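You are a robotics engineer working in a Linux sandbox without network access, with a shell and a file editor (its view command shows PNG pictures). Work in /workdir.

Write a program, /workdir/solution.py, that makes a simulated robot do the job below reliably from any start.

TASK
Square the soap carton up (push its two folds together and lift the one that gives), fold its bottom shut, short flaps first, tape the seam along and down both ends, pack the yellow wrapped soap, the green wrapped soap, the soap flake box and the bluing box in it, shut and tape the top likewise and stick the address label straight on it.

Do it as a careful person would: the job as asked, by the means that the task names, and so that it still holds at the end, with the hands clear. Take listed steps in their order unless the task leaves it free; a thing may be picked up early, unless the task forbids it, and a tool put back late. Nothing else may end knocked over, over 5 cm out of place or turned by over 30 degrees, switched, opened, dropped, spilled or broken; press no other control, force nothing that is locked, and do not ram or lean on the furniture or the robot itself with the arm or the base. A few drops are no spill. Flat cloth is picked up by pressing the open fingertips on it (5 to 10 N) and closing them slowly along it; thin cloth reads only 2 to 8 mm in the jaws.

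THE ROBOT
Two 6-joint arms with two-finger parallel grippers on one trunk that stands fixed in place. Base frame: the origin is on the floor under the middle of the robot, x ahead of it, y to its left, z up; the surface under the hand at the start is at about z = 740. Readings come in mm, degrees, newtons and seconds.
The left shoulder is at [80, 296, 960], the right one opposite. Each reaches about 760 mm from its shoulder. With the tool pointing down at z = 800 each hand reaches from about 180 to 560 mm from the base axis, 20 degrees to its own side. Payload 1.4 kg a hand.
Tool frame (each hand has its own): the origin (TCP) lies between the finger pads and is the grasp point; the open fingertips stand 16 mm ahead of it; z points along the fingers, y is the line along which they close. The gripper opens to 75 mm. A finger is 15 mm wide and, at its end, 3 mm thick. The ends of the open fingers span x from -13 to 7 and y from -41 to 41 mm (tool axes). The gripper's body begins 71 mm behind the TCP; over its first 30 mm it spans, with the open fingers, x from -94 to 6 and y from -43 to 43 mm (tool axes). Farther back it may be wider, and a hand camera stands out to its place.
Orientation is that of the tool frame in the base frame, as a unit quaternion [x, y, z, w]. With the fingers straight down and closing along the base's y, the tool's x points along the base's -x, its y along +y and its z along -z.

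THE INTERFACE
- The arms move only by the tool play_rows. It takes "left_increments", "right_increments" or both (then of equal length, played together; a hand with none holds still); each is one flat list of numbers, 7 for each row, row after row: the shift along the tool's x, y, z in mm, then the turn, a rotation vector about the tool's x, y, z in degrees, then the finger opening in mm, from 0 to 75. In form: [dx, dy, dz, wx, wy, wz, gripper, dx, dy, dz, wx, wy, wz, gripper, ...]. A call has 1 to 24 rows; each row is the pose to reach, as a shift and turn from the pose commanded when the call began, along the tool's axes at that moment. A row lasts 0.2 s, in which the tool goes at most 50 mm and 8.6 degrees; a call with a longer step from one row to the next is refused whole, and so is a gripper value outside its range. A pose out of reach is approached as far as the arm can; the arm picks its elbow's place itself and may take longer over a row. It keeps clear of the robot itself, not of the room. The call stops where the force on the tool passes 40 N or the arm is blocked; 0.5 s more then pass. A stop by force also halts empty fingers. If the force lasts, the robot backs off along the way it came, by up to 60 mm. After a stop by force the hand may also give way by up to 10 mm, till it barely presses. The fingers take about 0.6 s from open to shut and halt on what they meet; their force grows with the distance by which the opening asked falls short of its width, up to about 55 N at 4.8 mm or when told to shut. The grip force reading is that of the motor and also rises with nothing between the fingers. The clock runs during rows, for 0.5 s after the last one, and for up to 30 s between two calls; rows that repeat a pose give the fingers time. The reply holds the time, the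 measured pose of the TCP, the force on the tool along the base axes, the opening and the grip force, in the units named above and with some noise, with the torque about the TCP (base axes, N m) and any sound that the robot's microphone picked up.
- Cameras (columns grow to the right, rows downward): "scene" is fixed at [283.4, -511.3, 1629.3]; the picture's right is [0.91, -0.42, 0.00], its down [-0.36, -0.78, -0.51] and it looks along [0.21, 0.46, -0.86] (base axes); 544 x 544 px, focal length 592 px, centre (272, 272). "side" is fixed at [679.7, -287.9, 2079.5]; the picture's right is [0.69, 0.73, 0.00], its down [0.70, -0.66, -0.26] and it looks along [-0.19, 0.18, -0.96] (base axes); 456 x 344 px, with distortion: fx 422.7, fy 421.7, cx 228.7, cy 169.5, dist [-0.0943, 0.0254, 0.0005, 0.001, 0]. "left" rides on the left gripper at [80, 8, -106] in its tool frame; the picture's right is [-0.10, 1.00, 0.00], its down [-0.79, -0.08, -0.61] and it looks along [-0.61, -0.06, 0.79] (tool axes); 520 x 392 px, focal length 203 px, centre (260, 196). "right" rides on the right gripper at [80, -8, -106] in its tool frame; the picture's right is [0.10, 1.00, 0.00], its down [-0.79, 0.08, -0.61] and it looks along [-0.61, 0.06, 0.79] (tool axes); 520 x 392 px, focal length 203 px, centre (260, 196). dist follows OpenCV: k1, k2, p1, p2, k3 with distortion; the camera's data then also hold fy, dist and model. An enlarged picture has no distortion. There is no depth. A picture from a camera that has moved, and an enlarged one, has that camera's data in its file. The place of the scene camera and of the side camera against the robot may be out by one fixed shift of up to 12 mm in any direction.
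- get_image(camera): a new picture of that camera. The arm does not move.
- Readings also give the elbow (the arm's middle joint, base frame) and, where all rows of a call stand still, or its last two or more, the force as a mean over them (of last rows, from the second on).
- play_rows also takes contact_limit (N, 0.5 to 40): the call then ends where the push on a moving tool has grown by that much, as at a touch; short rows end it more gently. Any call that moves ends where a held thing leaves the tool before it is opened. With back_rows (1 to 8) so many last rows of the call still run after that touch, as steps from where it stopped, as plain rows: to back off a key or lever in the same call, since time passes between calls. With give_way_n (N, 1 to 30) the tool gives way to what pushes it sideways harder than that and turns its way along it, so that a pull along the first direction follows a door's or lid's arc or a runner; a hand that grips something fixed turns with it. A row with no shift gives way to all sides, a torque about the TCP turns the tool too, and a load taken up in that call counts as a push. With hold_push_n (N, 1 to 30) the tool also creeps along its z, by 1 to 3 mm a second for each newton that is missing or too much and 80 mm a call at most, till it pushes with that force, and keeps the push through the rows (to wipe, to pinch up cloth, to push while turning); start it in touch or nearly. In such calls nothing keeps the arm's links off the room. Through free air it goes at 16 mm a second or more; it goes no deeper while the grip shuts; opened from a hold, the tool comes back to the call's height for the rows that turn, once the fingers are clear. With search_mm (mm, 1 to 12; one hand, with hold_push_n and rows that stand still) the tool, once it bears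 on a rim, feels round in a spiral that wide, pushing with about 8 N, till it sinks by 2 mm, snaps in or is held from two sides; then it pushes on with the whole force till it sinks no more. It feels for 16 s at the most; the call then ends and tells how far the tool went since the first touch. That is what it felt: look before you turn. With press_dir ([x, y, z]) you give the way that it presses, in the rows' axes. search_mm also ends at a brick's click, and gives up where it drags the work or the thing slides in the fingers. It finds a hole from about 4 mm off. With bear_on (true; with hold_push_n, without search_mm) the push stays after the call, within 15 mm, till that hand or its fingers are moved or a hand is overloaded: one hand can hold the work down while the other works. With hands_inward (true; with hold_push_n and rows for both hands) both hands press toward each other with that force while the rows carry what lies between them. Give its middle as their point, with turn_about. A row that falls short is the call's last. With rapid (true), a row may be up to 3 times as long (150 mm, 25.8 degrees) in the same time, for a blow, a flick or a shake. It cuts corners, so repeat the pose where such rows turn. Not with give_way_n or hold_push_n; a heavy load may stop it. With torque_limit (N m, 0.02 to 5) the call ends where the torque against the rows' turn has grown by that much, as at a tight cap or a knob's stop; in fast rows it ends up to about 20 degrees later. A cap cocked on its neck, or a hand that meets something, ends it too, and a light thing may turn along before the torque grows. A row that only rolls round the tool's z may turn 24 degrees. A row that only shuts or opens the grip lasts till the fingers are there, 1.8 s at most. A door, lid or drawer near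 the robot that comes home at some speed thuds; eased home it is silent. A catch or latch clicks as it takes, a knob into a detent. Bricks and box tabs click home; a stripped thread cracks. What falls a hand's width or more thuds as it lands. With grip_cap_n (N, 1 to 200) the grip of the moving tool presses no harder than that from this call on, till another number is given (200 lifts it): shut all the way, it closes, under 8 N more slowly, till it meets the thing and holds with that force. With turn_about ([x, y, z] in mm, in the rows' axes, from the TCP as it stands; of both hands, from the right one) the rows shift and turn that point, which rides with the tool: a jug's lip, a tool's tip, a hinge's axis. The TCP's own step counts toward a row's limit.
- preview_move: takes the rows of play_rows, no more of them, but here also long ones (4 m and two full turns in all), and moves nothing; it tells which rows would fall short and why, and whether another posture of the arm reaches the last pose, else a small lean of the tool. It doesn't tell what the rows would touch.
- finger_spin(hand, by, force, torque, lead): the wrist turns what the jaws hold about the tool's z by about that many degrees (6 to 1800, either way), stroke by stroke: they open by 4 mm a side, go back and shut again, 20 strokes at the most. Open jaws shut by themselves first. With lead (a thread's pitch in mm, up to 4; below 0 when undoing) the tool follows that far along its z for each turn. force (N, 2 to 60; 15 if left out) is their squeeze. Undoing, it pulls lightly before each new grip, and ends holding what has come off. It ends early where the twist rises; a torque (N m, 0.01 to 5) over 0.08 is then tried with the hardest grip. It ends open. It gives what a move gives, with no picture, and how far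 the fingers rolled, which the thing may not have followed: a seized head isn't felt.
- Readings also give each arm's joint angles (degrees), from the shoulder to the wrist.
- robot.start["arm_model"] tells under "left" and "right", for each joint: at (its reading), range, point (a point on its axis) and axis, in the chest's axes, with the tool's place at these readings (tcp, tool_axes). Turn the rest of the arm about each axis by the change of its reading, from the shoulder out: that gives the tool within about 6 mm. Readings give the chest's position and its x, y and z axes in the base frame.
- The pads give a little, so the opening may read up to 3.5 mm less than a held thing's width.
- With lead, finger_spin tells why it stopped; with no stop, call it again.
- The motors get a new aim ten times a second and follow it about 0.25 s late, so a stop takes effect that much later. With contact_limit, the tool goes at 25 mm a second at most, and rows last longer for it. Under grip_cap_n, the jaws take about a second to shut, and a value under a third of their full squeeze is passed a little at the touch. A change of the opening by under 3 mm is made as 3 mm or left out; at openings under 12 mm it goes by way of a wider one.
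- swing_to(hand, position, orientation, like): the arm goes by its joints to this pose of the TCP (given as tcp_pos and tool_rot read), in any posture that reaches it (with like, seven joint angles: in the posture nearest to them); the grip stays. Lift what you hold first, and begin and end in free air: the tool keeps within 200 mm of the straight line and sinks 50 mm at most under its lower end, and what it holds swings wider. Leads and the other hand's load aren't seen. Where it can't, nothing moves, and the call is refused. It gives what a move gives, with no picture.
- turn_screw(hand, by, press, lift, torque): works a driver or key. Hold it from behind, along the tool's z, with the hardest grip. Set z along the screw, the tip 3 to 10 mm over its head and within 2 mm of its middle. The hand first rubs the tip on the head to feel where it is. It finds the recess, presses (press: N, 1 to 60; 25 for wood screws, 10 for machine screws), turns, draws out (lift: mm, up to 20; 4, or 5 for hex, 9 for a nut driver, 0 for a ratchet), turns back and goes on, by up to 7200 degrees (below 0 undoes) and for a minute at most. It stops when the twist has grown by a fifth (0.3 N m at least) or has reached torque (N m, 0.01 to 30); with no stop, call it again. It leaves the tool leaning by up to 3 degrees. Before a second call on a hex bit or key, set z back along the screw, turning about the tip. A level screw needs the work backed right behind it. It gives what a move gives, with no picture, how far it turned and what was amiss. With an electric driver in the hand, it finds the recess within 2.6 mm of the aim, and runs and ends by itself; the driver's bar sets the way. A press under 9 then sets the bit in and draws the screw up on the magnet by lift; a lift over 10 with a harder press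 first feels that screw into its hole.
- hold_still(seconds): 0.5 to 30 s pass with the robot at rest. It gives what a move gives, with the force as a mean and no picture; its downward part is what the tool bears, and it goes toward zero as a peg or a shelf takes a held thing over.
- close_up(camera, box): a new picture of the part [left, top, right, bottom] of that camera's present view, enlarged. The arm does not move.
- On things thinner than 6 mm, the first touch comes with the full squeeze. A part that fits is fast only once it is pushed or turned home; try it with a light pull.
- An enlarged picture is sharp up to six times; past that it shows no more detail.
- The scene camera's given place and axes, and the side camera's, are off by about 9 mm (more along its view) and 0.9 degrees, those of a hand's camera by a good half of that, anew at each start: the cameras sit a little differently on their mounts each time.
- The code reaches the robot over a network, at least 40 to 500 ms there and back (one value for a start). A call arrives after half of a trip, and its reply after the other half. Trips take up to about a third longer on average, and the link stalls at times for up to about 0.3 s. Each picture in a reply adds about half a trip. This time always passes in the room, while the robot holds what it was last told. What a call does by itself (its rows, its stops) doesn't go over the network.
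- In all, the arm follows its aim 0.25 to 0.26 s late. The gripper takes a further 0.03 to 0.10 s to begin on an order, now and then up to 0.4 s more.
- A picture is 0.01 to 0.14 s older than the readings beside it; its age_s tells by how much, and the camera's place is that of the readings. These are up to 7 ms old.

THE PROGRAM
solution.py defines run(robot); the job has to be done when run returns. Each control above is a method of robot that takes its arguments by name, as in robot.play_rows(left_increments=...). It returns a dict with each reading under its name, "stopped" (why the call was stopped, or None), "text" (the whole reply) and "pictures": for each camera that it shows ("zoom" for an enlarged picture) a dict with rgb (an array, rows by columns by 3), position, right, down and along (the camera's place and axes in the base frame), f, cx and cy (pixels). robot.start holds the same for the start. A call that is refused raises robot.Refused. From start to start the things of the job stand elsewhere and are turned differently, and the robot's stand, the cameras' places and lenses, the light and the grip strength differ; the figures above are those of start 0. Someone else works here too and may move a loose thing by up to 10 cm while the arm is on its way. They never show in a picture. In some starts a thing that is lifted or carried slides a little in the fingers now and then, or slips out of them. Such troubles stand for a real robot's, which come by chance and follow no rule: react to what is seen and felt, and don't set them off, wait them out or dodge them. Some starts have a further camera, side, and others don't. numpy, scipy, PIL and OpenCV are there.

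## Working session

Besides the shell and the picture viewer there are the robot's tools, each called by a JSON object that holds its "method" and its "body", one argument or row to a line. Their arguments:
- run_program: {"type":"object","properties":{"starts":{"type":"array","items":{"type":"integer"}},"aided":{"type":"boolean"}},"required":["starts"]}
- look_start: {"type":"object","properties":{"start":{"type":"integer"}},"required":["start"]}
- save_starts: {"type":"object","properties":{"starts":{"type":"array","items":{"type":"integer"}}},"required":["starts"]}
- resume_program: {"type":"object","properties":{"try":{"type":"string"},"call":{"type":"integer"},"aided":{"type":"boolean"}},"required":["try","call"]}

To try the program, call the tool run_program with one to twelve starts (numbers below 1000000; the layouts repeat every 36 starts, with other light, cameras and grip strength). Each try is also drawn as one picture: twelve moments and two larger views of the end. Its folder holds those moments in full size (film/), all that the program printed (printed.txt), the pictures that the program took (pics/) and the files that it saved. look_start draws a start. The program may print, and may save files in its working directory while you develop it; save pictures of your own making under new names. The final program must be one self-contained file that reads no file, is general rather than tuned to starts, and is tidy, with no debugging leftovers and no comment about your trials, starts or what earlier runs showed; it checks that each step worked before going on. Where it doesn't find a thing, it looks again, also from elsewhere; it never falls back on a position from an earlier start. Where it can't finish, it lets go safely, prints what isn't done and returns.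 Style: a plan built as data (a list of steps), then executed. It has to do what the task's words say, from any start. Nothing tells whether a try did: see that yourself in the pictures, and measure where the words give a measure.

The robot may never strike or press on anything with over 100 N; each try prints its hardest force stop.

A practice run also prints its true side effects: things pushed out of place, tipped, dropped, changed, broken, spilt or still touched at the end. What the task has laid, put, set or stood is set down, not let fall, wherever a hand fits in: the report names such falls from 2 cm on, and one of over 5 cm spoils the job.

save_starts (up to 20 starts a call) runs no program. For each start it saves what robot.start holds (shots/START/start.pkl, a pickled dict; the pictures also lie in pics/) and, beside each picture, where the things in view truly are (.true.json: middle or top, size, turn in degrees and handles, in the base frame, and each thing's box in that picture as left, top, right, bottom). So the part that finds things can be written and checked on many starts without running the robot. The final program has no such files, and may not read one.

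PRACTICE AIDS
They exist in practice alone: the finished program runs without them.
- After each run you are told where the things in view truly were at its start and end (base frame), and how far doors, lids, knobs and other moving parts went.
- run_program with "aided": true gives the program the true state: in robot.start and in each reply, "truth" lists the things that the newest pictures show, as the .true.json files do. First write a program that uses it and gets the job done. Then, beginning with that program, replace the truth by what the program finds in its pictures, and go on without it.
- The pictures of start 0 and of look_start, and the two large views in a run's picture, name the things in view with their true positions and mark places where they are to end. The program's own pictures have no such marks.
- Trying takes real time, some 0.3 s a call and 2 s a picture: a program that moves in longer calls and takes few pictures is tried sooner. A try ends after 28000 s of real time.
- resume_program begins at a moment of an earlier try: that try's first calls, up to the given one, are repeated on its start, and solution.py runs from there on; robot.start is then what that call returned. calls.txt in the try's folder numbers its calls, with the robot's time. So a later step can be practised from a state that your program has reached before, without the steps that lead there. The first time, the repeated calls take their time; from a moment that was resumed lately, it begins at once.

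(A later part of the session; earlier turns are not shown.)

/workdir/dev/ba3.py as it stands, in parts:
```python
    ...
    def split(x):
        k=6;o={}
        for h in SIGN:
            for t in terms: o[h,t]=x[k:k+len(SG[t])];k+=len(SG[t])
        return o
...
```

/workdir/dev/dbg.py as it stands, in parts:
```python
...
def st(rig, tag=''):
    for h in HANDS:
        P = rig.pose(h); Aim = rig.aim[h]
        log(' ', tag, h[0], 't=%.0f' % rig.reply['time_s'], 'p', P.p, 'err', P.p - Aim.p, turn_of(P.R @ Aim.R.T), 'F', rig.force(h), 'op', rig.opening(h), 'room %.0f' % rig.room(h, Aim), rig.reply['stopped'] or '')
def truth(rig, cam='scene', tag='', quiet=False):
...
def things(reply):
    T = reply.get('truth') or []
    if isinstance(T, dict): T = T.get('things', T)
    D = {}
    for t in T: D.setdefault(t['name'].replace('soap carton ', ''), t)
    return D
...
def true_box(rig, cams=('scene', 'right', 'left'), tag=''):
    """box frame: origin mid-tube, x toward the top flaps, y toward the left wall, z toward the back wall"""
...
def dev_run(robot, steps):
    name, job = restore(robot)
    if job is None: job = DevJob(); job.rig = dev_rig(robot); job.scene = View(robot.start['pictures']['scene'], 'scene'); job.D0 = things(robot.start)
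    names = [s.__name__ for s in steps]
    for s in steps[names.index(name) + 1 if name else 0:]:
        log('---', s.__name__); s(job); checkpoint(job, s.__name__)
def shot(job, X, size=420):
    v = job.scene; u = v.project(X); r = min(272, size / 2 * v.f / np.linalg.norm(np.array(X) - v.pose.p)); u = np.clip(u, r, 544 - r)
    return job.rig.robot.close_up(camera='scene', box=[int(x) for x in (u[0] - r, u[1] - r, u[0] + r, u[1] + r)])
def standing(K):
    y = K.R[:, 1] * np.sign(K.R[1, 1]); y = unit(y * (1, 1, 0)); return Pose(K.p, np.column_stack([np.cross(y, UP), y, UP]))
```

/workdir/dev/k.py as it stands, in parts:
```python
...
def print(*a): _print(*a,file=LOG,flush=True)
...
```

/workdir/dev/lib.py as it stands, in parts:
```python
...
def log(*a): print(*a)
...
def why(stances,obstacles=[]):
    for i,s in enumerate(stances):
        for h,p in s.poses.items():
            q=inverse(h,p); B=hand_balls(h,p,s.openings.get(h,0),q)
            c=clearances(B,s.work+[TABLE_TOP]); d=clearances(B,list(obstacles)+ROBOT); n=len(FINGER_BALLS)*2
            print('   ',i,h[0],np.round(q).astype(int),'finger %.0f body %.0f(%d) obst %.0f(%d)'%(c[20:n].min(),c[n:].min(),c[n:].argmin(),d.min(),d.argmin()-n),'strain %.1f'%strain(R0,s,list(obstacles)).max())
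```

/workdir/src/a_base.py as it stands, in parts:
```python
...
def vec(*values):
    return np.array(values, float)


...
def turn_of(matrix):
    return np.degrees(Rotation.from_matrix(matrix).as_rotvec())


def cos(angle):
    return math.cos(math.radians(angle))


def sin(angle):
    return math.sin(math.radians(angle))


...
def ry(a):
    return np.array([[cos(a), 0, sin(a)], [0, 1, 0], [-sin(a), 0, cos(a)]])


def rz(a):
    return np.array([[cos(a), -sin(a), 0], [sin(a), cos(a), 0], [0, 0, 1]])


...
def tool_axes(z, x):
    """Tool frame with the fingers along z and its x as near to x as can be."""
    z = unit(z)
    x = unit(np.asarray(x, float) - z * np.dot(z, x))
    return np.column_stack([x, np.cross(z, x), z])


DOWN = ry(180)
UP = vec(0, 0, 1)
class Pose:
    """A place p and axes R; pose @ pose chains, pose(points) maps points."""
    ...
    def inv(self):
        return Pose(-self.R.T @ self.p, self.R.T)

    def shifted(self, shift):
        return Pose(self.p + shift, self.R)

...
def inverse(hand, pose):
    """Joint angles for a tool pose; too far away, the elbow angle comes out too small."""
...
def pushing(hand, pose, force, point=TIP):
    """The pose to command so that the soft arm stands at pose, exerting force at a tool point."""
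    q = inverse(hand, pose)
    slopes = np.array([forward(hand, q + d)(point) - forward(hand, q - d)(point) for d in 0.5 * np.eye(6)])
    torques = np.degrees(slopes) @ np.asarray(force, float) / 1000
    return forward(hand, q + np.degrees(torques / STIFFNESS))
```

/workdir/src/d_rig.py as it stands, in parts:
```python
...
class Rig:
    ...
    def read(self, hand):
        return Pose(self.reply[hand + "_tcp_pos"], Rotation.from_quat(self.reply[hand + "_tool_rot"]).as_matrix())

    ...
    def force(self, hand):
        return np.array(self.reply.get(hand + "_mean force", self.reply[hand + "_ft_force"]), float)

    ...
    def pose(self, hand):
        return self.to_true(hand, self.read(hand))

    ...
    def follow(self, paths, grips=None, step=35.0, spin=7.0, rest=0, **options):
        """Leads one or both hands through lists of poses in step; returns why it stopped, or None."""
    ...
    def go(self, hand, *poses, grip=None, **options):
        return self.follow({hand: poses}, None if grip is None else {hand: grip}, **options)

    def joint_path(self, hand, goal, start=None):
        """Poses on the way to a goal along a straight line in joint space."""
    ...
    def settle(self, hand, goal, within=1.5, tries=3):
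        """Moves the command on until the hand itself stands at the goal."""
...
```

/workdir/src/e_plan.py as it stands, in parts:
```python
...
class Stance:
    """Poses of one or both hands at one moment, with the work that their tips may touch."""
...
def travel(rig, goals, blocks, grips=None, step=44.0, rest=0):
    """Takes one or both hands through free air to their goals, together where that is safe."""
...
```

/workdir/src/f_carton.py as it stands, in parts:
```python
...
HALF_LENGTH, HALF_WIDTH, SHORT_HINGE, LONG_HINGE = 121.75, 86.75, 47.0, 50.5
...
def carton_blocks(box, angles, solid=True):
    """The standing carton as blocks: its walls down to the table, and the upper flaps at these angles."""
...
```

```bash
cd /workdir && cat dev/dbg.py dev/lib.py mk last dev/e8.py dev/e21.py
```

```text
# ---- dev helpers
import pickle, time
np.set_printoptions(linewidth=200, suppress=True, precision=1)
LOG = open('log.txt', 'w')
REC = []
import atexit; atexit.register(lambda: REC and pickle.dump(REC, open('rec.pkl', 'wb')))
def log(*a): print(*a, file=LOG, flush=True)
def st(rig, tag=''):
    for h in HANDS:
        P = rig.pose(h); Aim = rig.aim[h]
        log(' ', tag, h[0], 't=%.0f' % rig.reply['time_s'], 'p', P.p, 'err', P.p - Aim.p, turn_of(P.R @ Aim.R.T), 'F', rig.force(h), 'op', rig.opening(h), 'room %.0f' % rig.room(h, Aim), rig.reply['stopped'] or '')
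def truth(rig, cam='scene', tag='', quiet=False):
    r = rig.robot.get_image(camera=cam); T = r.get('truth') or []
    if isinstance(T, dict): T = T.get('things', T)
    D = {}
    for t in T: D.setdefault(t['name'].replace('soap carton ', ''), t)
    if not quiet:
        c = D.get('soap carton', {})
        log('TRUTH', tag, c.get('centre'), c.get('yaw'), c.get('tilt'), {''.join(w[0] for w in k.split()) if 'flap' in k else k: t['now'] for k, t in sorted(D.items()) if 'now' in t})
    return D
def zoom(rig, X, size, cam='scene'):
    v = View(rig.robot.start['pictures'][cam], cam) if cam in rig.robot.start.get('pictures', {}) else rig.look(cam)
    u = v.project(X); r = size / 2 * v.f / np.linalg.norm(np.array(X) - v.pose.p); h, w = v.rgb.shape[:2]
    r = min(r, min(h, w) / 2); u = np.clip(u, r, [w - r, h - r])
    return rig.robot.close_up(camera=cam, box=[int(x) for x in (u[0] - r, u[1] - r, u[0] + r, u[1] + r)])
def dump(name, x): pickle.dump(x, open(name, 'wb'))
def plain(v): return dict(rgb=v.rgb, camera=v.camera, f=v.f, centre=v.centre, told=(v.told.p, v.told.R), pose=(v.pose.p, v.pose.R), free=v.free, joints=getattr(v, 'joints', None))
def unplain(d):
    v = View.__new__(View); v.__dict__.update(d); v.told = Pose(*d['told']); v.pose = Pose(*d['pose']); return v
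def cal_from(x, rig):
    x = np.array(x)
    return dict(offsets={'left': x[:6], 'right': x[12:18]}, mounts={'left': nudged(rig.nominal_mounts['left'], x[6:12]), 'right': nudged(rig.nominal_mounts['right'], x[18:24])}, scene=x[24:30])
CAL={0:[-1.4, -0.46, -0.05, -1.85, -2.83, -2.9, -3.0, 1.21, -1.38, -0.13, -0.18, -0.0, 0.72, -0.78, -0.12, -3.34, 0.33, -4.19, 6.71, -1.41, -2.65, 0.43, -0.16, 0.05, -1.81, -10.08, 18.84, 0.26, 0.29, 0.59],
9:[0.38, -0.94, 0.37, -1.96, 1.23, 0.87, 6.01, 0.67, -4.61, -0.06, -0.37, -0.25, 0.19, -0.71, 0.02, -1.29, 1.16, -0.73, -0.11, 5.57, -6.93, 0.11, 0.2, 0.24, 10.43, -8.74, 1.06, -0.35, -0.16, 0.19]}
def start_key(robot): return '%d_%d_%d' % tuple(np.round(10 * np.array(robot.start['pictures']['scene']['position']))) + '_%d' % round(10*robot.start['pictures']['scene']['f'])
def dev_rig(robot, n=None):
    import os
    rig = Rig(robot)
    if n is not None: rig.adopt(cal_from(CAL[n], rig)); return rig
    f = '/workdir/dev/cal/%s.pkl' % start_key(robot)
    if os.path.exists(f): rig.adopt(cal_from(pickle.load(open(f, 'rb')), rig)); return rig
    views, cal = survey(rig); log('calibrated', cal['good'], cal['x'][:30]); dump(f, cal['x'][:30]); dump('survey.pkl', [plain(v) for v in views])
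    return rig
def things(reply):
    T = reply.get('truth') or []
    if isinstance(T, dict): T = T.get('things', T)
    D = {}
    for t in T: D.setdefault(t['name'].replace('soap carton ', ''), t)
    return D
def wall_angle(D):
    a = [t['now'] if 'back' not in k else 180 - t['now'] for k, t in D.items() if k.endswith('wall')]
    return a[0] if a else None
def true_carton(rig, cams=('right', 'scene', 'left'), tag=''):
    """frame of the front wall (x = tube axis toward top flaps, y toward left fold), on the table"""
    for cam in cams:
        D = truth(rig, cam, quiet=True)
        if 'soap carton' in D:
            c = D['soap carton']; a = wall_angle(D)
            log('  CARTON', tag, c['centre'], c['yaw'], c['tilt'], 'walls', a, {''.join(w[0] for w in k.split()): t['now'] for k, t in sorted(D.items()) if 'flap' in k and abs(t['now']) > 1})
            return Pose((*c['centre'][:2], 740), rz(c['yaw'] + 90)), a, D
    log('  CARTON not seen', tag, wall_angle(D)); return None, wall_angle(D), D
def true_box(rig, cams=('scene', 'right', 'left'), tag=''):
    """box frame: origin mid-tube, x toward the top flaps, y toward the left wall, z toward the back wall"""
    D = {}
    for cam in cams:
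        for k, t in truth(rig, cam, quiet=True).items(): D.setdefault(k, t)
        K = box_of(D)
        if K is not None: break
    if K is None: log('  BOX not seen', tag); return None, D
    a = wall_angle(D)
    log('  BOX', tag, K.p, 'top', np.round(K.R[:, 0] * 100), 'left', np.round(K.R[:, 1] * 100), 'walls', a, {''.join(w[0] for w in k.split()): t['now'] for k, t in sorted(D.items()) if 'flap' in k and abs(t['now']) > 1})
    return K, D
def box_of(D):
    us = [-np.array(t['axis']) for k, t in D.items() if k.endswith('wall')]
    sg = {'front bottom flap': 1, 'front top flap': -1, 'back bottom flap': -1, 'back top flap': 1}
    vs = [s * np.array(D[k]['axis']) for k, s in sg.items() if k in D]
    if not us or not vs: return None
    u = unit(np.mean(us, 0)); v = unit(np.mean(vs, 0)); v = unit(v - u * (u @ v)); R = np.column_stack([u, v, np.cross(u, v)])
    a = wall_angle(D); d = R @ vec(0, -cos(a), sin(a)); n = R @ vec(0, sin(a), cos(a)); w = R[:, 2]
    offs = {'soap carton': -85 * d - 1.75 * w, 'back wall': 85 * d + 1.75 * w, 'left wall': 120 * v + 1.75 * n, 'right wall': -120 * v - 1.75 * n}
    return Pose(np.mean([np.array(D[k]['centre']) - o for k, o in offs.items() if k in D], 0), R)
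def best_of(options, score):
    s = [score(o) for o in options]; i = int(np.argmax(s)); log('  best', options[i], round(s[i], 1)); return options[i]
import os, glob, io
class _P(pickle.Pickler):
    def persistent_id(self, o):
        if isinstance(o, type) and globals().get(o.__name__) is o and o.__name__ not in ('Rotation',): return ('c', o.__name__)
        if o is getattr(self, 'robot', 0): return ('r',)
class _U(pickle.Unpickler):
    def persistent_load(self, pid): return globals()[pid[1]] if pid[0] == 'c' else self.robot
def pdump(name, x, robot=0):
    with open(name, 'wb') as f:
        p = _P(f, 2); p.robot = robot; p.dump(x)
def pload(name, robot=None):
    u = _U(open(name, 'rb')); u.robot = robot; return u.load()
def checkpoint(job, name):
    rig = job.rig; rig.reply = rig.robot.hold_still(seconds=0.5); r = rig.reply
    key = '%.2f_%d_%d' % (r['time_s'], r['left_tcp_pos'][0], r['right_tcp_pos'][0])
    pdump('/workdir/dev/ck/%s.pkl' % key, (name, job), rig.robot); log('CHECKPOINT', name, 't=%.2f' % r['time_s'])
def restore(robot):
    r = robot.start
    if r['time_s'] < 1: return None, None
    def far(f):
        t, a, b = map(float, os.path.basename(f)[:-4].split('_'))
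        return 5 * abs(t - r['time_s']) + abs(a - r['left_tcp_pos'][0]) + abs(b - r['right_tcp_pos'][0])
    f = min(glob.glob('/workdir/dev/ck/*.pkl'), key=far); name, job = pload(f, robot); log('RESTORED', name, f, round(far(f), 1))
    job.rig.reply = r
    if not hasattr(job.rig,'held'): job.rig.held = {h: np.zeros((0, 4)) for h in HANDS}
    return name, job
class DevJob: pass
def dev_run(robot, steps):
    name, job = restore(robot)
    if job is None: job = DevJob(); job.rig = dev_rig(robot); job.scene = View(robot.start['pictures']['scene'], 'scene'); job.D0 = things(robot.start)
    names = [s.__name__ for s in steps]
    for s in steps[names.index(name) + 1 if name else 0:]:
        log('---', s.__name__); s(job); checkpoint(job, s.__name__)
def shot(job, X, size=420):
    v = job.scene; u = v.project(X); r = min(272, size / 2 * v.f / np.linalg.norm(np.array(X) - v.pose.p)); u = np.clip(u, r, 544 - r)
    return job.rig.robot.close_up(camera='scene', box=[int(x) for x in (u[0] - r, u[1] - r, u[0] + r, u[1] + r)])
def standing(K):
    y = K.R[:, 1] * np.sign(K.R[1, 1]); y = unit(y * (1, 1, 0)); return Pose(K.p, np.column_stack([np.cross(y, UP), y, UP]))
import glob, os
os.chdir('/workdir/dev')
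for f in sorted(glob.glob('/workdir/src/[a-y]_*.py')) + ['/workdir/dev/dbg.py']:
    exec(compile(open(f).read(), f, 'exec'))
os.chdir('/workdir')
def log(*a): print(*a)
def save(img, name='t'): cv2.imwrite(f'/workdir/dev/{name}.png', img[..., ::-1])
def grid_of(ims, cols):
    h = max(i.shape[0] for i in ims); w = max(i.shape[1] for i in ims)
    ims = [np.pad(i, ((0, h - i.shape[0]), (0, w - i.shape[1]), (0, 0))) for i in ims]
    ims += [np.zeros_like(ims[0])] * (-len(ims) % cols)
    return np.vstack([np.hstack(ims[i:i + cols]) for i in range(0, len(ims), cols)])
class R0: offsets={h:np.zeros(6) for h in HANDS}
def why(stances,obstacles=[]):
    for i,s in enumerate(stances):
        for h,p in s.poses.items():
            q=inverse(h,p); B=hand_balls(h,p,s.openings.get(h,0),q)
            c=clearances(B,s.work+[TABLE_TOP]); d=clearances(B,list(obstacles)+ROBOT); n=len(FINGER_BALLS)*2
            print('   ',i,h[0],np.round(q).astype(int),'finger %.0f body %.0f(%d) obst %.0f(%d)'%(c[20:n].min(),c[n:].min(),c[n:].argmin(),d.min(),d.argmin()-n),'strain %.1f'%strain(R0,s,list(obstacles)).max())
#!/bin/sh
cd /workdir; cat src/[a-y]_*.py dev/dbg.py "$@" > solution.py; python3 -m py_compile solution.py; date +%T
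#!/bin/bash
# usage: last cols size pattern n [start]
cd /workdir; date +%T; R=$(ls -d runs/*_start${5:-*} | tail -1); echo $R; cut -c1-220 $R/log.txt | tail -${N:-60}
[ -n "$1" ] && python3 dev/tile.py $1 $2 $(ls $R/pics/*.png | grep -E "$3" | sort | tail -$4)
exit 0
def run(robot):
    rig=dev_rig(robot,0); V=[]
    G=Pose((409,-486,769),rz(10))@Pose((161,-52,0))
    T=Pose((-196,35,-6),ry(-30)@DOWN)
    P=G@T
    rig.go('right',*rig.joint_path('right',P.shifted((-20,0,110))),grip=50)
    rig.go('right',P.shifted((-10,0,50)),rest=1); rig.settle('right',P.shifted((-10,0,50))); st(rig,'above'); truth(rig,'right')
    d=rig.aim['right'].p-rig.pose('right').p
    rig.go('right',P.shifted(d),step=15,rest=1); rig.settle('right',P); st(rig,'at'); 
    rig.set_grip('right',0,rest=5); st(rig,'shut'); log(rig.reply['right_gripper_force']); D=truth(rig,'right'); log(D.get('red tape gun'))
    T=G.inv()@rig.pose('right'); log('T',T.p,turn_of(T.R))
    rig.go('right',P.shifted((0,0,120)),step=15,rest=4); st(rig,'up'); log(rig.reply['right_moment']); D=truth(rig,'right'); log(D.get('red tape gun'))
    # show to the left camera
    cam=rig.mounts['left']
    X=vec(430,-60,900)
    C=Pose(X+vec(-60,70,70),tool_axes(-vec(-60,70,70),vec(-1,-1,0)))
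    for G2 in [Pose(X,rz(70)),Pose(X,rz(100)),Pose(X,rz(100)@rx(-60))]:
        rig.go('right',*rig.joint_path('right',G2@T),rest=3,step=25,spin=5); st(rig,'show'); log(rig.reply['right_moment'])
        Gt=rig.pose('right')@T.inv(); log(Gt.p,turn_of(Gt.R)); D=truth(rig,'scene'); log(D.get('red tape gun'))
        zoom(rig,Gt.p,170); 
        for L in [Pose((400,90,960),rz(-70)@ry(-10)@DOWN),Pose((400,130,900),rz(-80)@ry(-25)@DOWN)]:
            rig.go('left',*rig.joint_path('left',L),rest=2)
            v=rig.look('left'); u=np.clip(v.project(Gt.p),45,[475,347]); z=rig.look('left',(u[0]-45,u[1]-45,u[0]+45,u[1]+45)); V+=[plain(v),plain(z)]
    dump('v.pkl',V)
def s_flip1(job): pass
def s_short(job):
    K,D=true_box(job.rig); fold_short(job.rig,standing(K),21)
def s_long(job):
    K,D=true_box(job.rig); fold_long(job,standing(K))
def run(robot): dev_run(robot,[s_flip1,s_short,s_long])
```

```bash
cd /workdir && cat dev/sq.py dev/fl.py dev/tn.py
```

```text
def square(rig,C,shift=60):
    PF=vec(0,7.7,3); NF=vec(0,cos(20),sin(20)); spin={'left':0,'right':0}
    def at(h,v,z,lean,point):
        R=C.R@rx(lean)@DOWN; R=R@turn(spin[h]*NF*vec(1,SIDE[h],1))
        return Pose(C((0,v,z))-R@point,R)
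    L=lambda v,z,lean,F=(0,0,0): pushing('left',at('left',v,z,lean,TIP),C.R@vec(*F))
    R=lambda v,z,lean,F=(0,0,0): pushing('right',at('right',v,z,lean,PF),C.R@vec(*F),PF)
    ll,rl,h=-32,0,36
    rig.follow({'left':rig.joint_path('left',L(135,120,ll))+[L(135,8,ll)],'right':rig.joint_path('right',R(-308,120,rl))+[R(-308,20,rl)]},{'left':0,'right':0})
    rig.follow({'left':[L(128,2,ll),L(122,0,ll,(0,-6,-8)),L(122,0,ll,(0,-7,-12)),L(122,0,ll,(0,-7,-12))],'right':[R(-297,13,rl,(0,0,-2)),R(-290,13,rl,(0,4,-1)),R(-290,13,rl,(0,7,0)),R(-288,h,rl,(0,8,2))]},step=8)
    F=22
    rig.follow({'left':[L(122,0,ll,(0,-F*.9,-12))],'right':[R(-286,h,rl,(0,F,0))]},step=10,spin=3,rest=1)
    def corner(b,th,push,along=0):
        spin['right']=np.interp(th,(20,70),(0,S))
        return R(b-170*cos(th)-3*sin(th),7.5+170*sin(th),np.interp(th,(35,65,90,135),(0,-25,-28,-36)),(0,push*cos(th)+along*sin(th),-push*sin(th)+along*cos(th)))
    def sc(s):
        nonlocal S; S=s
        return min(15,min(rig.room('right',corner(-114-shift,t,0)) for t in (70,90,110,135)))-abs(s)/20
    S=0; S=best_of(range(-60,61,10),sc)
    lp,rp=[],[]
    for th in range(15,91,5):
        f=np.interp(th,(10,25,45,90),(20,13,6,3)); d=np.interp(th,(55,90),(0,shift))
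        lp.append(L(124-d+np.interp(th,(45,55),(0,5)),np.interp(th,(45,55),(0,11)),ll,(0,-f*cos(th)-1.5,np.interp(th,(40,50),(-6,0))))); rp.append(corner(-114-d,th,f,1.3))
    rig.follow({'left':lp,'right':rp+[corner(-114-shift,90,6,1.3)]},step=14,spin=4); st(rig,'90')
    rig.go('left',L(140-shift,15,ll),L(180,120,ll),L(300,160,-10))
    rig.go('right',*[corner(-114-shift,t,5,1.3) for t in np.linspace(95,137,8)],step=14); st(rig,'top')
    rig.reply=rig.robot.hold_still(seconds=7)
    rig.go('right',*[corner(-114-shift,t,3,0) for t in np.linspace(137,88,8)],corner(-114-shift,88,0).shifted((0,-15,25)),step=20)
    rig.go('right',Pose(C((0,-260-shift,200)),DOWN))
def pinch_pose(K,h,u,w,al,phi,gap=0,F=0,up=0):
    """closed tips on a short wall; phi: 0 = fingers lean from above, 90 = from the robot's side"""
    v=K.R[:,1]; n=SIDE[h]*v; fwd=np.cross(v,UP); t=fwd*sin(phi)-UP*cos(phi)
    R=tool_axes(n*cos(al)+t*sin(al),np.cross(v,t))
    P=Pose(K((u,0,w))-n*(123.5+gap+1.5)-R@TIP,R)
    return pushing(h,P,F*n+up*UP)
def short_plan(rig,box,obstacles=()):
    out={}
    for h in HANDS:
        s=-SIDE[h]
        def pose(x,a,gap=0,h=h,s=s):
            toward,left,spin=blend(x[:9],a,(0,70,131))
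            return on_flap(box,h,a,np.interp(a,(0,90),(66,58)),x[9],leaning(box,toward,s*left,spin),gap,75,-s)
        def f(x,pose=pose,h=h):
            return [Stance({h:pose(x,a,g)},carton_blocks(box,{'far':0,'near':0,h:a},solid=False),{h:75}) for a,g in ((0,15),(0,0),(35,0),(70,0),(100,0),(131,0))]
        x,w=tune(rig,f,[0,25,0, 0,15,0, 0,0,0, -35],[15,15,20,12,12,12,8,3,3,10],obstacles); log('short',h,x,round(w,1))
        out[h]=functools.partial(pose,x)
    return out
def fold_short(rig,box,crease):
    P=short_plan(rig,box); blocks=carton_blocks(box,dict.fromkeys(FLAPS,0))
    travel(rig,{h:P[h](0,20) for h in HANDS},blocks,{h:75 for h in HANDS})
    push=lambda h,a: pushing(h,P[h](a),flap_push(box,h,a,60),vec(0,SIDE[h]*39,14))
    rig.follow({h:[push(h,a) for a in np.linspace(0,131,14)] for h in HANDS},step=20,rest=1); true_box(rig,tag='131'); st(rig)
    rig.follow({h:[P[h](131)] for h in HANDS},{h:crease for h in HANDS},rest=8); true_box(rig,tag='pinch'); st(rig)
    rig.follow({h:[P[h](131)] for h in HANDS},{h:75 for h in HANDS},rest=2)
    rig.follow({h:[P[h](a) for a in (115,100,85,70)] for h in HANDS},step=25,rest=1); true_box(rig,tag='off')
def far_plan(rig,box,obstacles=()):
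    def poses(x,a,gap=0):
        wall=flap_frame(box,'near',0)
        return {'left':on_flap(box,'far',a,64,x[6],leaning(box,*blend(x[:6],a,(0,90))),gap),
                'right':touching(leaning(box,*x[7:10]),wall((BOARD/2,-x[6],-12)),wall.R[:,0],gap)}
    f=lambda x:[Stance(poses(x,a,g),carton_blocks(box,dict(far=a,near=0,left=90,right=90))) for a,g in ((0,15),(0,0),(45,0),(90,0))]
    x,w=tune(rig,f,[25,45,-30, 15,30,-30, 60, -50,-15,0],[15,20,40,15,20,40,10,15,20,30],obstacles); log('far',x,round(w,1))
    return functools.partial(poses,x),x[6]
def near_plan(rig,box,left,obstacles=()):
    def pose(x,a,gap=0,flat=0):
        toward,lf,spin=blend(x[:6],a,(0,90))
        return on_flap(box,'near',a,63,x[6],leaning(box,toward*(1-flat),lf,spin*(1-flat)+90*flat),gap,45,1)
    def hold(x,gap=0): return on_flap(box,'far',90,63,min(x[7],100),leaning(box,0,x[8],-90),gap,45,1)
    def f(x):
        W=lambda a: carton_blocks(box,dict(far=90,near=a))
        return [Stance({'left':left,'right':pose(x,a,g,k)},W(a),{'right':45}) for a,g,k in ((0,15,0),(0,0,0),(45,0,0),(90,0,0),(90,0,1))]+[Stance({'left':hold(x),'right':pose(x,90,0,1)},W(90),{'left':45,'right':45})]
    x,w=tune(rig,f,[-35,-25,90, -10,-25,90, -30, 92,38],[15,20,10,10,15,5,20,5,10],obstacles); log('near',x,round(w,1))
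    return functools.partial(pose,x),functools.partial(hold,x)
def fold_long(job,box):
    rig=job.rig
    P,y=far_plan(rig,box); blocks=carton_blocks(box,dict(far=0,near=0,left=88,right=88))
    travel(rig,P(0,18),blocks,{h:0 for h in HANDS})
    def push(a):
        p=P(a); F=flap_push(box,'far',a,64); H=-(F@box.R[:,0])*box.R[:,0]
        return {'left':pushing('left',p['left'],F-0.3*np.linalg.norm(F)*flap_frame(box,'far',a).R[:,2]*(a<60)),'right':pushing('right',p['right'],.7*H)}
    for a0,a1 in ((0,30),(30,60),(60,90)):
        ps=[push(a) for a in np.linspace(a0,a1,4)]
        rig.follow({h:[p[h] for p in ps] for h in HANDS},step=15,rest=1); K,D=true_box(rig,tag=a1); st(rig)
    rig.follow({'left':[pushing('left',P(90)['left'],-11*UP)],'right':[P(90,20)['right']]},rest=1); K,D=true_box(rig,tag='B'); shot(job,K.p+vec(0,0,60))
    Q,hold=near_plan(rig,box,P(90)['left'])
    travel(rig,{'right':Q(0,15)},carton_blocks(box,dict(far=90,near=0)),{'right':45})
    pt=vec(0,23,14)
    for a0,a1 in ((0,45),(45,90)):
        rig.go('right',*[pushing('right',Q(a),flap_push(box,'near',a,63)-UP*min(2,a/15),pt) for a in np.linspace(a0,a1,6)],step=15,rest=1); true_box(rig,tag=a1); st(rig)
    rig.go('right',pushing('right',Q(90,0,1),-12*UP),step=10,spin=4,rest=1); true_box(rig,tag='right straddles'); shot(job,K.p+vec(0,0,60))
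    rig.go('left',P(90,25)['left'])
    travel(rig,{'left':hold(20)},carton_blocks(box,dict(far=90,near=90)),{'left':45})
    rig.go('left',hold(0),pushing('left',hold(0),-12*UP),step=15,rest=1)
    rig.go('right',Q(90,40,1),rest=1); true_box(rig,tag='left straddles'); st(rig); shot(job,K.p+vec(0,0,60)); job.hold=hold(0)
def pinch_pose(axis,h,x,gap=0):
    al,phi,ga=x; n=-SIDE[h]*axis.R[:,1]; t=axis.R@vec(sin(phi),0,-cos(phi))
    R=tool_axes(-n*cos(al)+t*sin(al),np.cross(axis.R[:,1],t))@rz(-SIDE[h]*ga)
    return touching(R,axis.p+n*123.5,n,gap)
def pinch_plan(rig,axes,obstacles=()):
    X={}
    for h in HANDS:
        f=lambda x:[Stance({h:pinch_pose(a,h,x,g)},[Block(a,(500,247,500))]) for a,g in [(axes[0],20),(axes[-1],20)]+[(a,0) for a in axes]]
        X[h],w=tune(rig,f,[48,50,30],[8,25,8],obstacles); log('pinch',h,X[h],round(w,1),pinch_pose(axes[0],h,X[h]).R[:,0]@axes[0].R[:,1]*-SIDE[h])
    return lambda a,gap=0,F=0,up=0:{h:pushing(h,pinch_pose(a,h,X[h],gap),F*SIDE[h]*a.R[:,1]+up*UP) for h in HANDS}
def both(rig,ps,**k): return rig.follow({h:[p[h] for p in ps] for h in HANDS},**k)
def between(a,b,n): return [a.towards(b,k) for k in np.linspace(0,1,n)]
def flip1(job,K,goal):
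    rig=job.rig; L=standing(K); A=L@Pose((-36,0,-12)); top=TABLE+208
    at=lambda F,x,z: Pose((*F((x,0,0))[:2],z),F.R)
    keys=[A,at(A,12,TABLE+135),at(A,40,TABLE+180),at(A,70,top),at(goal,-12,top+5),at(goal,-12,TABLE+171)]
    P=pinch_plan(rig,keys)
    travel(rig,P(A,22),[Block(K,(275,247,177))],{h:0 for h in HANDS})
    both(rig,[P(A,2),P(A,0,4)],step=8,rest=1); st(rig,'pinch')
    both(rig,[P(k,0,4,.7) for k in keys[:4]],step=12,rest=4); true_box(rig,tag='swung')
    both(rig,[P(k,0,4,.7) for k in between(keys[3],keys[4],6)],step=15,spin=3,rest=2); true_box(rig,tag='carried')
    both(rig,[P(keys[5],0,4,0)],step=8,rest=1); true_box(rig,tag='down')
    both(rig,[P(keys[5],22)],step=12,rest=1); true_box(rig,tag='free')
```

View /workdir/start0/pics/000_scene.png

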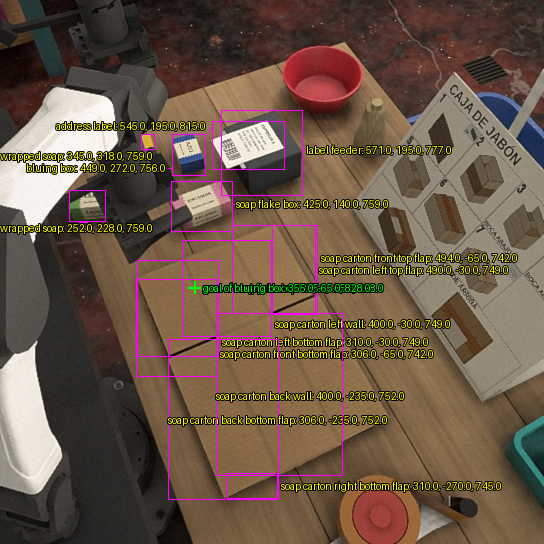

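```bash
cd /workdir && cat dev/k2.py; ls runs/015_start0/pics; ls start0/pics; cat runs/015_start0/log.txt | cut -c1-300; grep hold runs/034_start0/calls.txt
```

```text
exec(open('/workdir/dev/lib.py').read())
RANGE=SAFE_RANGE.copy(); RANGE[2,0]=35
def room(h,P):
    q=inverse(h,P); return min((q-RANGE[:,0]).min(),(RANGE[:,1]-q).min()),q
def gun(c,hd,s,z,beta):
    t=vec(cos(hd),sin(hd),0); zg=np.cross(UP,t); x=-(t*cos(beta)+UP*sin(beta))
    return Pose(vec(*c,z)+s*t,np.column_stack([x,np.cross(zg,x),zg]))
for flip in (0,1):
  for al in (-30,0,20,35,50):
    T=Pose((-200,35,-5),ry(-al)@DOWN@rz(180*flip))
    res=[]
    for cx in range(300,561,40):
      for cy in range(-400,121,40):
        for hd in range(0,360,15):
            m=99
            for zt in (845,930):
              for s,dz,b in ((-131,-40,85),(131,-40,40),(-125,11,75),(125,11,45)):
                m=min(m,room('right',gun((cx,cy),hd,s,zt+dz,b)@T)[0])
                if m<-15: break
              if m<-15: break
            res.append((round(m),cx,cy,hd))
    res.sort(reverse=True)
    print(flip,al,res[:6], 'pick',[round(room('right',Pose(p,rz(y))@Pose((161,-52,0))@T)[0]) for p,y in (((409,-486,769),10),((511,-511,769),-3))])
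000_left.json
000_left.png
000_right.json
000_right.png
000_scene.json
000_scene.png
000_side.json
000_side.png
006_right.json
006_right.png
014_right.json
014_right.png
017_right.json
017_right.png
020_scene.json
020_scene.png
021_zoom.json
021_zoom.png
024_left.json
024_left.png
025_zoom.json
025_zoom.png
027_left.json
027_left.png
028_zoom.json
028_zoom.png
031_scene.json
031_scene.png
032_zoom.json
032_zoom.png
034_left.json
034_left.png
035_zoom.json
035_zoom.png
038_left.json
038_left.png
039_zoom.json
039_zoom.png
042_scene.json
042_scene.png
043_zoom.json
043_zoom.png
045_left.json
045_left.png
046_zoom.json
046_zoom.png
049_left.json
049_left.png
050_zoom.json
050_zoom.png
000_left.json
000_left.png
000_right.json
000_right.png
000_scene.json
000_scene.png
000_side.json
000_side.png
  above l t=10 p [ 323.3  234.9 1004.3] err [ 0.1  0.1 -0. ] [ 0. -0.  0.] F [-0.3  0.7  0.5] op 75.1 room 4 
  above r t=10 p [ 367.3 -509.7  813. ] err [-2.6 -3.5  4.4] [-0.8 -0.1 -0.3] F [-0.3  0.8  2.2] op 50.0 room 47 
TRUTH  [400.0, -65.0, 742.0] -90.0 0 {'bbf': 0.0, 'btf': 0.0, 'back wall': 178.0, 'lbf': 0.0, 'rbf': -0.0, 'rtf': -0.0, 'right wall': 2.0}
  at l t=17 p [ 323.3  234.9 1004.3] err [ 0.1  0.1 -0. ] [ 0. -0.  0.] F [0.7 0.5 0.1] op 75.1 room 4 
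  at r t=17 p [ 376.  -506.5  760.8] err [-1.   3.1 -1.2] [ 0.4 -0.2  0.1] F [-1.   2.4 -0.7] op 50.0 room 47 
  shut l t=19 p [ 323.3  234.9 1004.3] err [ 0.1  0.1 -0. ] [ 0. -0.  0.] F [ 0.2 -0.1 -0. ] op 75.1 room 4 
  shut r t=19 p [ 375.7 -507.5  760.8] err [-1.3  2.1 -1.2] [ 0.2  0.1 -0.1] F [-1.7  1.9 -0.1] op 21.8 room 47 
55.0
TRUTH  [400.0, -65.0, 742.0] -90.0 0 {'bbf': 0.0, 'btf': 0.0, 'back wall': 178.0, 'rbf': -0.0, 'rtf': -0.0, 'right wall': 2.0}
{'name': 'red tape gun', 'centre': [409.0, -481.0, 769.0], 'size': [307.0, 125.0, 58.0], 'yaw': 8.0, 'tilt': 0, 'foot_top_z': [740.0, 798.0], 'handles': [[319.0, -511.0, 769.0]]}
T [-197.5   36.6   -8.2] [  0.4 150.4   0.2]
  up l t=23 p [ 323.3  234.9 1004.3] err [ 0.1  0.1 -0. ] [ 0. -0.  0.] F [ 0.1  0.  -0.1] op 75.1 room 4 
  up r t=23 p [ 361.9 -501.4  862.4] err [-15.6   7.5 -20.6] [ 1.7  4.7 -0.8] F [-0.1  0.7 -6.4] op 21.8 room 50 
[-0.08, 0.31, -0.01]
TRUTH  [400.0, -65.0, 742.0] -90.0 0 {'bbf': 0.0, 'btf': 0.0, 'back wall': 178.0, 'lbf': 0.0, 'rbf': -0.0, 'rtf': -0.0, 'right wall': 2.0}
{'name': 'red tape gun', 'centre': [396.0, -477.0, 867.0], 'size': [307.0, 125.0, 58.0], 'yaw': 8.0, 'tilt': 5, 'foot_top_z': [824.0, 910.0], 'handles': [[306.0, -507.0, 873.0]]}
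  show l t=28 p [ 323.3  234.9 1004.3] err [ 0.1  0.1 -0. ] [ 0. -0.  0.] F [ 0.  -0.2 -0.1] op 75.1 room 4 
  show r t=28 p [ 323.  -244.9  881.9] err [ -5.  -11.9  -9.9] [-3.   2.  -1.1] F [ 3.5 -0.3 -4. ] op 21.8 room 39 
[-0.34, 0.06, -0.03]
[428.5 -73.8 877.4] [-1.4  3.6 68.8]
TRUTH  [400.0, -65.0, 742.0] -90.0 0 {'bbf': 0.0, 'btf': 0.0, 'back wall': 178.0, 'fbf': 0.0, 'lbf': 0.0, 'rbf': -0.0, 'rtf': -0.0, 'right wall': 2.0}
{'name': 'red tape gun', 'centre': [315.0, -191.0, 888.0], 'size': [307.0, 125.0, 58.0], 'yaw': 67.0, 'tilt': 4, 'foot_top_z': [847.0, 929.0], 'handles': [[294.0, -283.0, 895.0]]}
  show l t=41 p [399.1 131.1 896.3] err [-0.9  1.1 -3.7] [0.8 0.5 0.3] F [ 3.  -1.5  0.4] op 75.1 room 38 
  show r t=41 p [ 427.1 -269.4  883.7] err [-1.2 -8.5 -8.1] [-3.3  0.  -0.1] F [-4.9  0.9 -4.7] op 21.8 room 15 
[-0.4, -0.1, -0.03]
[429.1 -68.3 880.1] [-2.4  2.9 99.9]
TRUTH  [400.0, -65.0, 742.0] -90.0 0 {'bbf': 0.0, 'btf': 0.0, 'back wall': 178.0, 'left wall': 2.0, 'rbf': -0.0, 'rtf': -0.0, 'right wall': 2.0}
{'name': 'red tape gun', 'centre': [389.0, -221.0, 889.0], 'size': [307.0, 125.0, 58.0], 'yaw': 98.0, 'tilt': 4, 'foot_top_z': [848.0, 929.0], 'handles': [[419.0, -311.0, 896.0]]}
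  show l t=53 p [399.9 129.3 896.2] err [-0.1 -0.7 -3.8] [0.6 0.2 0.2] F [ 2.9 -1.7  0.4] op 75.1 room 38 
  show r t=53 p [ 441.3 -262.9  837.7] err [-12.   -6.5 -26.5] [-1.9  5.5 -2.1] F [ 3.  -0.8 -6.5] op 21.8 room 16 
[-0.34, -0.06, -0.03]
[428.4 -64.7 868.8] [-40.8 -45.4  90.3]
TRUTH  [400.0, -65.0, 742.0] -90.0 0 {'bbf': 0.0, 'btf': 0.0, 'back wall': 178.0, 'left wall': 2.0, 'rbf': -0.0, 'rtf': -0.0, 'right wall': 2.0}
{'name': 'red tape gun', 'centre': [403.0, -215.0, 829.0], 'size': [307.0, 125.0, 58.0], 'yaw': 96.0, 'tilt': 55, 'foot_top_z': [760.0, 899.0], 'handles': [[423.0, -306.0, 844.0]]}
10 35.0 s hold_still
13 41.5 s hold_still
40 78.6 s hold_still
50 96.6 s hold_still
78 150.8 s hold_still
```

View /workdir/dev/t.png

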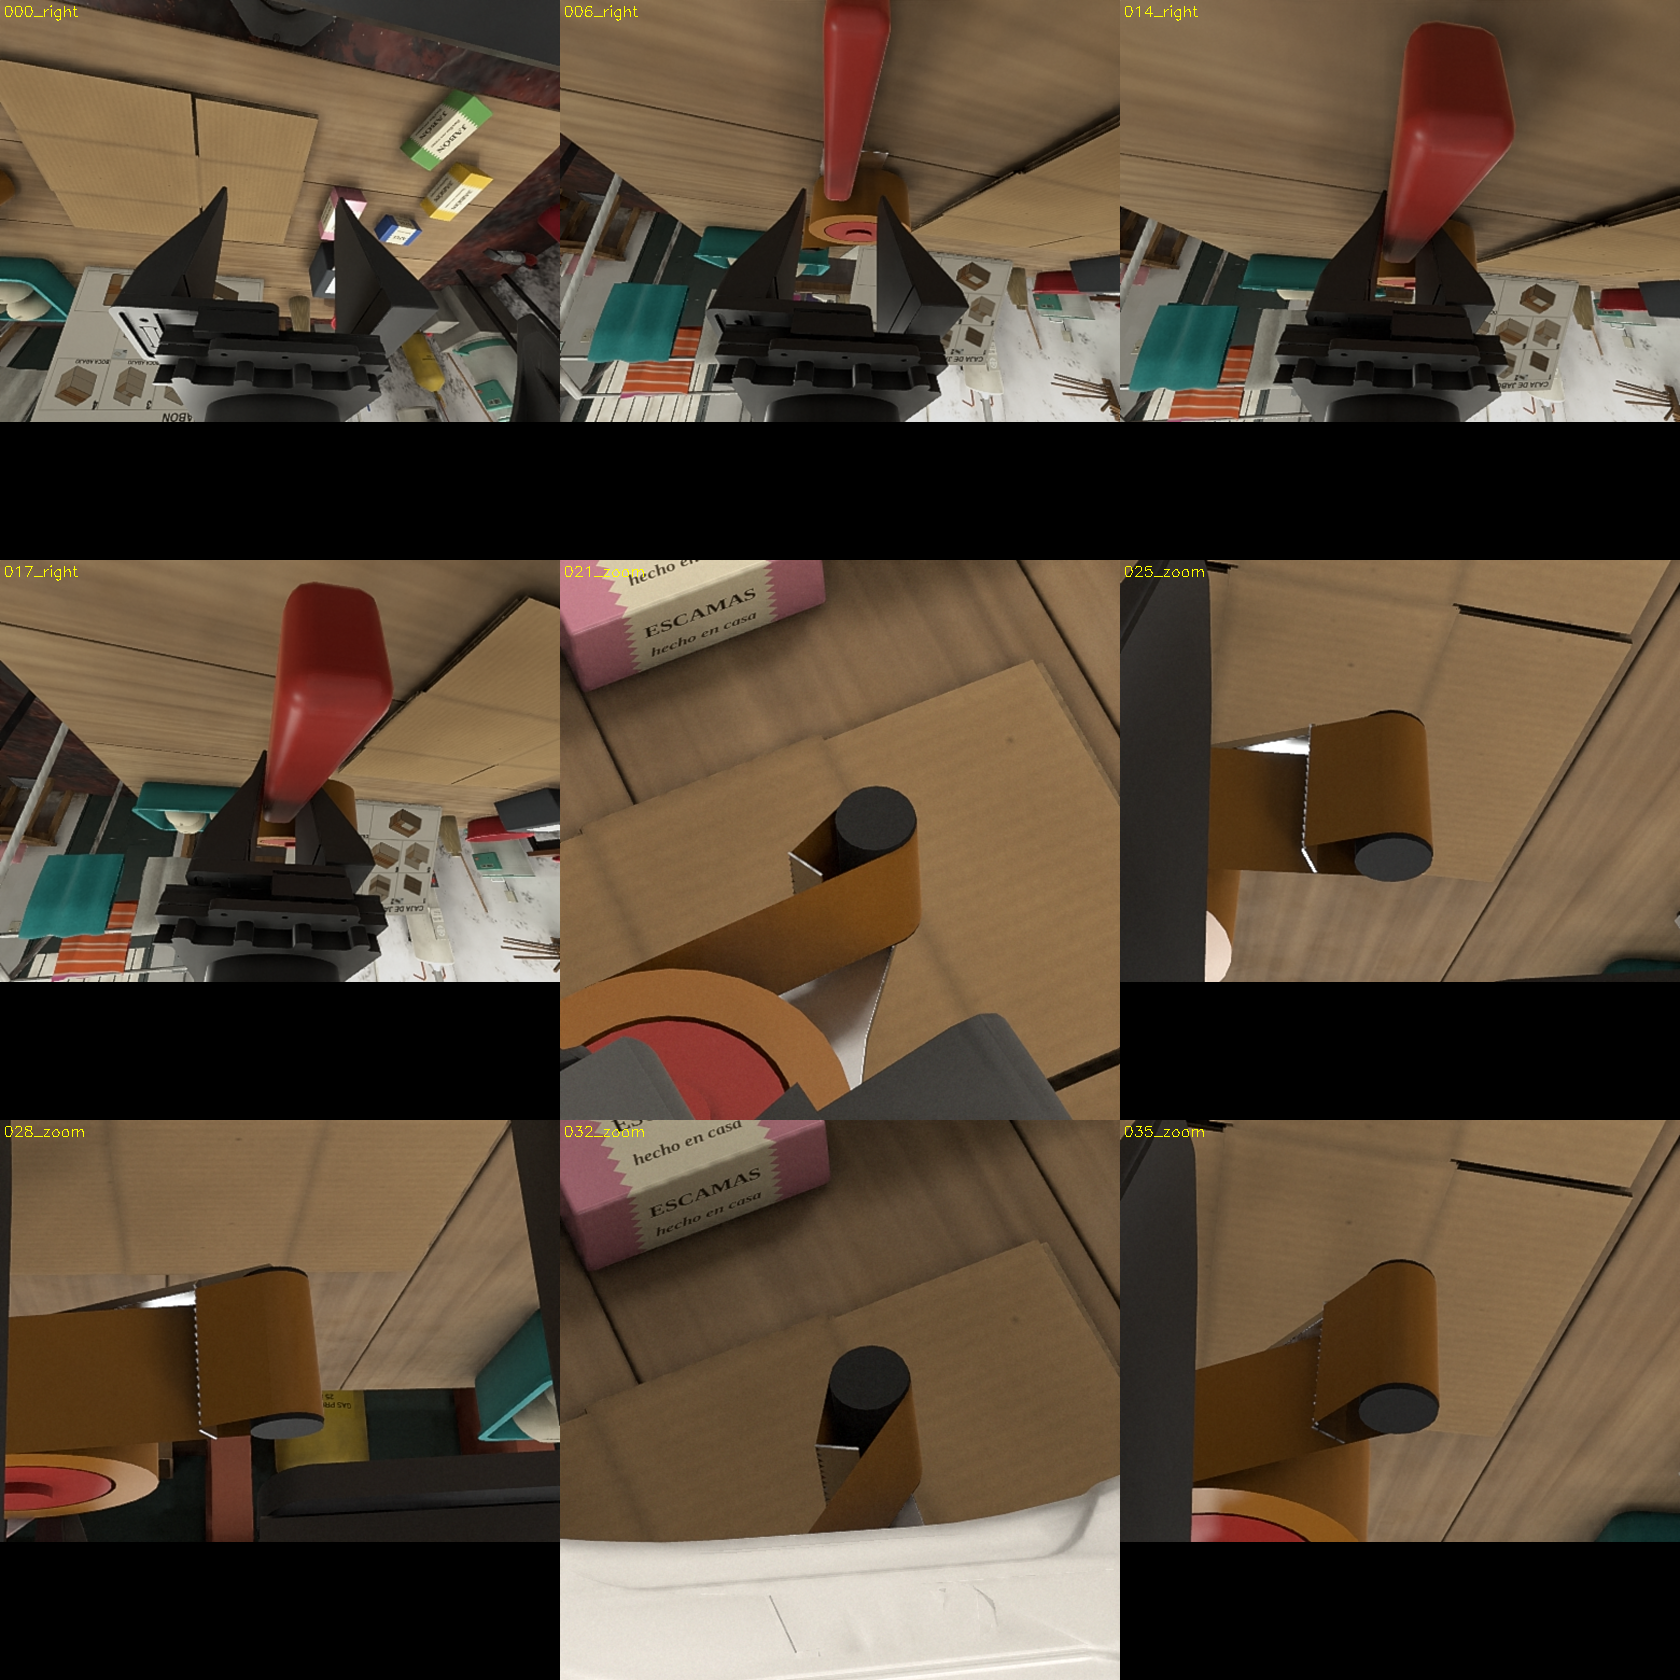

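```bash
cd /workdir && cat > dev/e22.py <<'EOF'
def s_short(job): pass
def gunflat(x,y,yaw,z=872): return Pose((x,y,z),rz(yaw))
def holdpose(box): 
    return Pose(box((-86.75,70,LONG_HINGE+62)),box.R@tool_axes((0,-sin(45),-cos(45)),(0,1,-1)))
def s_gun(job):
    rig=job.rig; K,D=true_box(rig); box=standing(K); job.box=box
    blocks=carton_blocks(box,dict(far=0,near=0,left=88,right=88))
    G=Pose((409,-486,769),rz(10))@Pose((161,-52,0)); T=Pose((-196,35,-6),ry(-30)@DOWN); P=G@T
    H=holdpose(box)
    travel(rig,{'right':P.shifted((-10,0,60)),'left':H.shifted((0,30,40))},blocks,{'right':50,'left':40})
    rig.follow({'right':[P],'left':[H]},step=15,rest=1); rig.settle('right',P)
    rig.follow({'right':[rig.aim['right']],'left':[H]},{'right':0,'left':0},rest=5); st(rig,'shut')
    D=truth(rig,'right'); g=D['red tape gun']; log(g)
    G=Pose(g['centre'],rz(g['yaw']))@Pose((161,-52,0)); job.T=G.inv()@rig.pose('right'); log(job.T.p,turn_of(job.T.R))
    rig.go('left',pushing('left',H,-8*UP),rest=1)
    rig.go('right',P.shifted((0,0,130)),step=20)
    c=box((-88.5,-60,0)); job.c=c
    for G in (gunflat(330,-300,60),gunflat(c[0]-40,c[1]-100,90),gunflat(c[0]-30,c[1],90)):
        rig.go('right',*rig.joint_path('right',gp(job,G)),rest=1)
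    rig.settle('right',G@job.T); job.corr=rig.aim['right'].p-gp(job,G).p; st(rig,'before'); tg(job)
def gp(job,G,F=(0,0,0)):
    P=G@job.T; pt=job.T.inv().p
    P=pushing('right',P,vec(0,0,4.5),job.T.inv()((-120,50,0)))
    return pushing('right',P,F,pt).shifted(getattr(job,'corr',0))
def tg(job,tag=''):
    rig=job.rig; r=shot(job,(rig.pose('right')@job.T.inv()).p,260); D=things(r)
    G=rig.pose('right')@job.T.inv(); log(tag,'roller',G.p,turn_of(G.R),'F',rig.force('right'),rig.reply['right_moment'],[l for l in rig.reply['text'].split('\n') if 'sound' in l or 'hear' in l])
    for k,t in D.items():
        if 'tape' in k or k=='soap carton': log('    ',t)
def s_stick(job):
    rig=job.rig; c=job.c; x=c[0]-11
    rig.go('right',gp(job,gunflat(x,c[1],90)),gp(job,gunflat(x,c[1],90),(4,0,0)),step=8,rest=3); tg(job,'pressed')
    for d in (20,40,60):
        rig.go('right',gp(job,gunflat(x,c[1]-d,90),(4,-2,0)),step=8,rest=2); tg(job,'rolled %d'%d)
def s_round(job):
    rig=job.rig; e=job.box((-88.5,-123.5,0))
    rig.go('right',*[gp(job,gunflat(e[0]-11*cos(a),e[1]-11*sin(a),90),rz(a)@vec(3,-2,0)) for a in (0,30,60,90)],step=8,rest=2); tg(job,'round')
    for d in (40,90):
        rig.go('right',gp(job,gunflat(e[0]+d,e[1]-11,90),(2,3,0)),step=10,rest=2); tg(job,'side %d'%d)
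def s_cut(job):
    rig=job.rig; e=job.box((-88.5,-123.5,0))
    for yaw in (60,45,35,25):
        rig.go('right',gp(job,gunflat(e[0]+100,e[1]-11,yaw),(2,2,0)),step=15,rest=2); tg(job,'yaw %d'%yaw)
    rig.go('right',gp(job,gunflat(e[0]+115,e[1]-25,25)),step=10,rest=2); tg(job,'pull')
    rig.go('right',gp(job,gunflat(e[0]+130,e[1]-70,35)),step=10,rest=2); tg(job,'away')
def run(robot): dev_run(robot,[s_short,s_gun,s_stick,s_round,s_cut])
EOF
cat > dev/o2.py <<'EOF'
exec(open('/workdir/dev/lib.py').read()); exec(open('/workdir/dev/e22.py').read())
box=Pose((428,-98,876.5),rz(1)); T=Pose((-196,35,-6),ry(-30)@DOWN)
print(inverse('left',holdpose(box)),inverse('left',holdpose(box).shifted((0,30,40))))
for G in (gunflat(330,-300,60),gunflat(300,-260,90),gunflat(310,-158,90),gunflat(330,-232,90),gunflat(430,-232,90),gunflat(440,-232,45),gunflat(440,-232,25),gunflat(470,-292,35)):
    why([Stance({'right':G@T})])
EOF
python3 dev/o2.py
```

```text
[ 41.1  12.5  95.5  38.2  58.4 -38. ] [ 37.4   8.8  90.5  48.9  56.3 -41.7]
    0 r [ -58    1  132   63   64 -122] finger 140 body 179(16) obst 69(2) strain 26.5
    0 r [ -44   15  115   71   69 -139] finger 140 body 168(16) obst 113(2) strain 51.8
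    0 r [ -25    3  129   61   63 -118] finger 140 body 168(16) obst 106(2) strain 21.0
    0 r [ -36   15  115   69   66 -130] finger 140 body 168(16) obst 131(2) strain 39.6
    0 r [ -27   31   91   72   64 -121] finger 140 body 168(16) obst 143(32) strain 25.2
    0 r [-23 -13 144  37  62 -65] finger 140 body 169(16) obst 80(16) strain 0.0
    0 r [ -1 -34 156  30  77 -23] finger 140 body 179(9) obst -20(16) strain 34.3
    0 r [-28 -10 141  34  64 -59] finger 140 body 169(16) obst 89(16) strain 0.0
```

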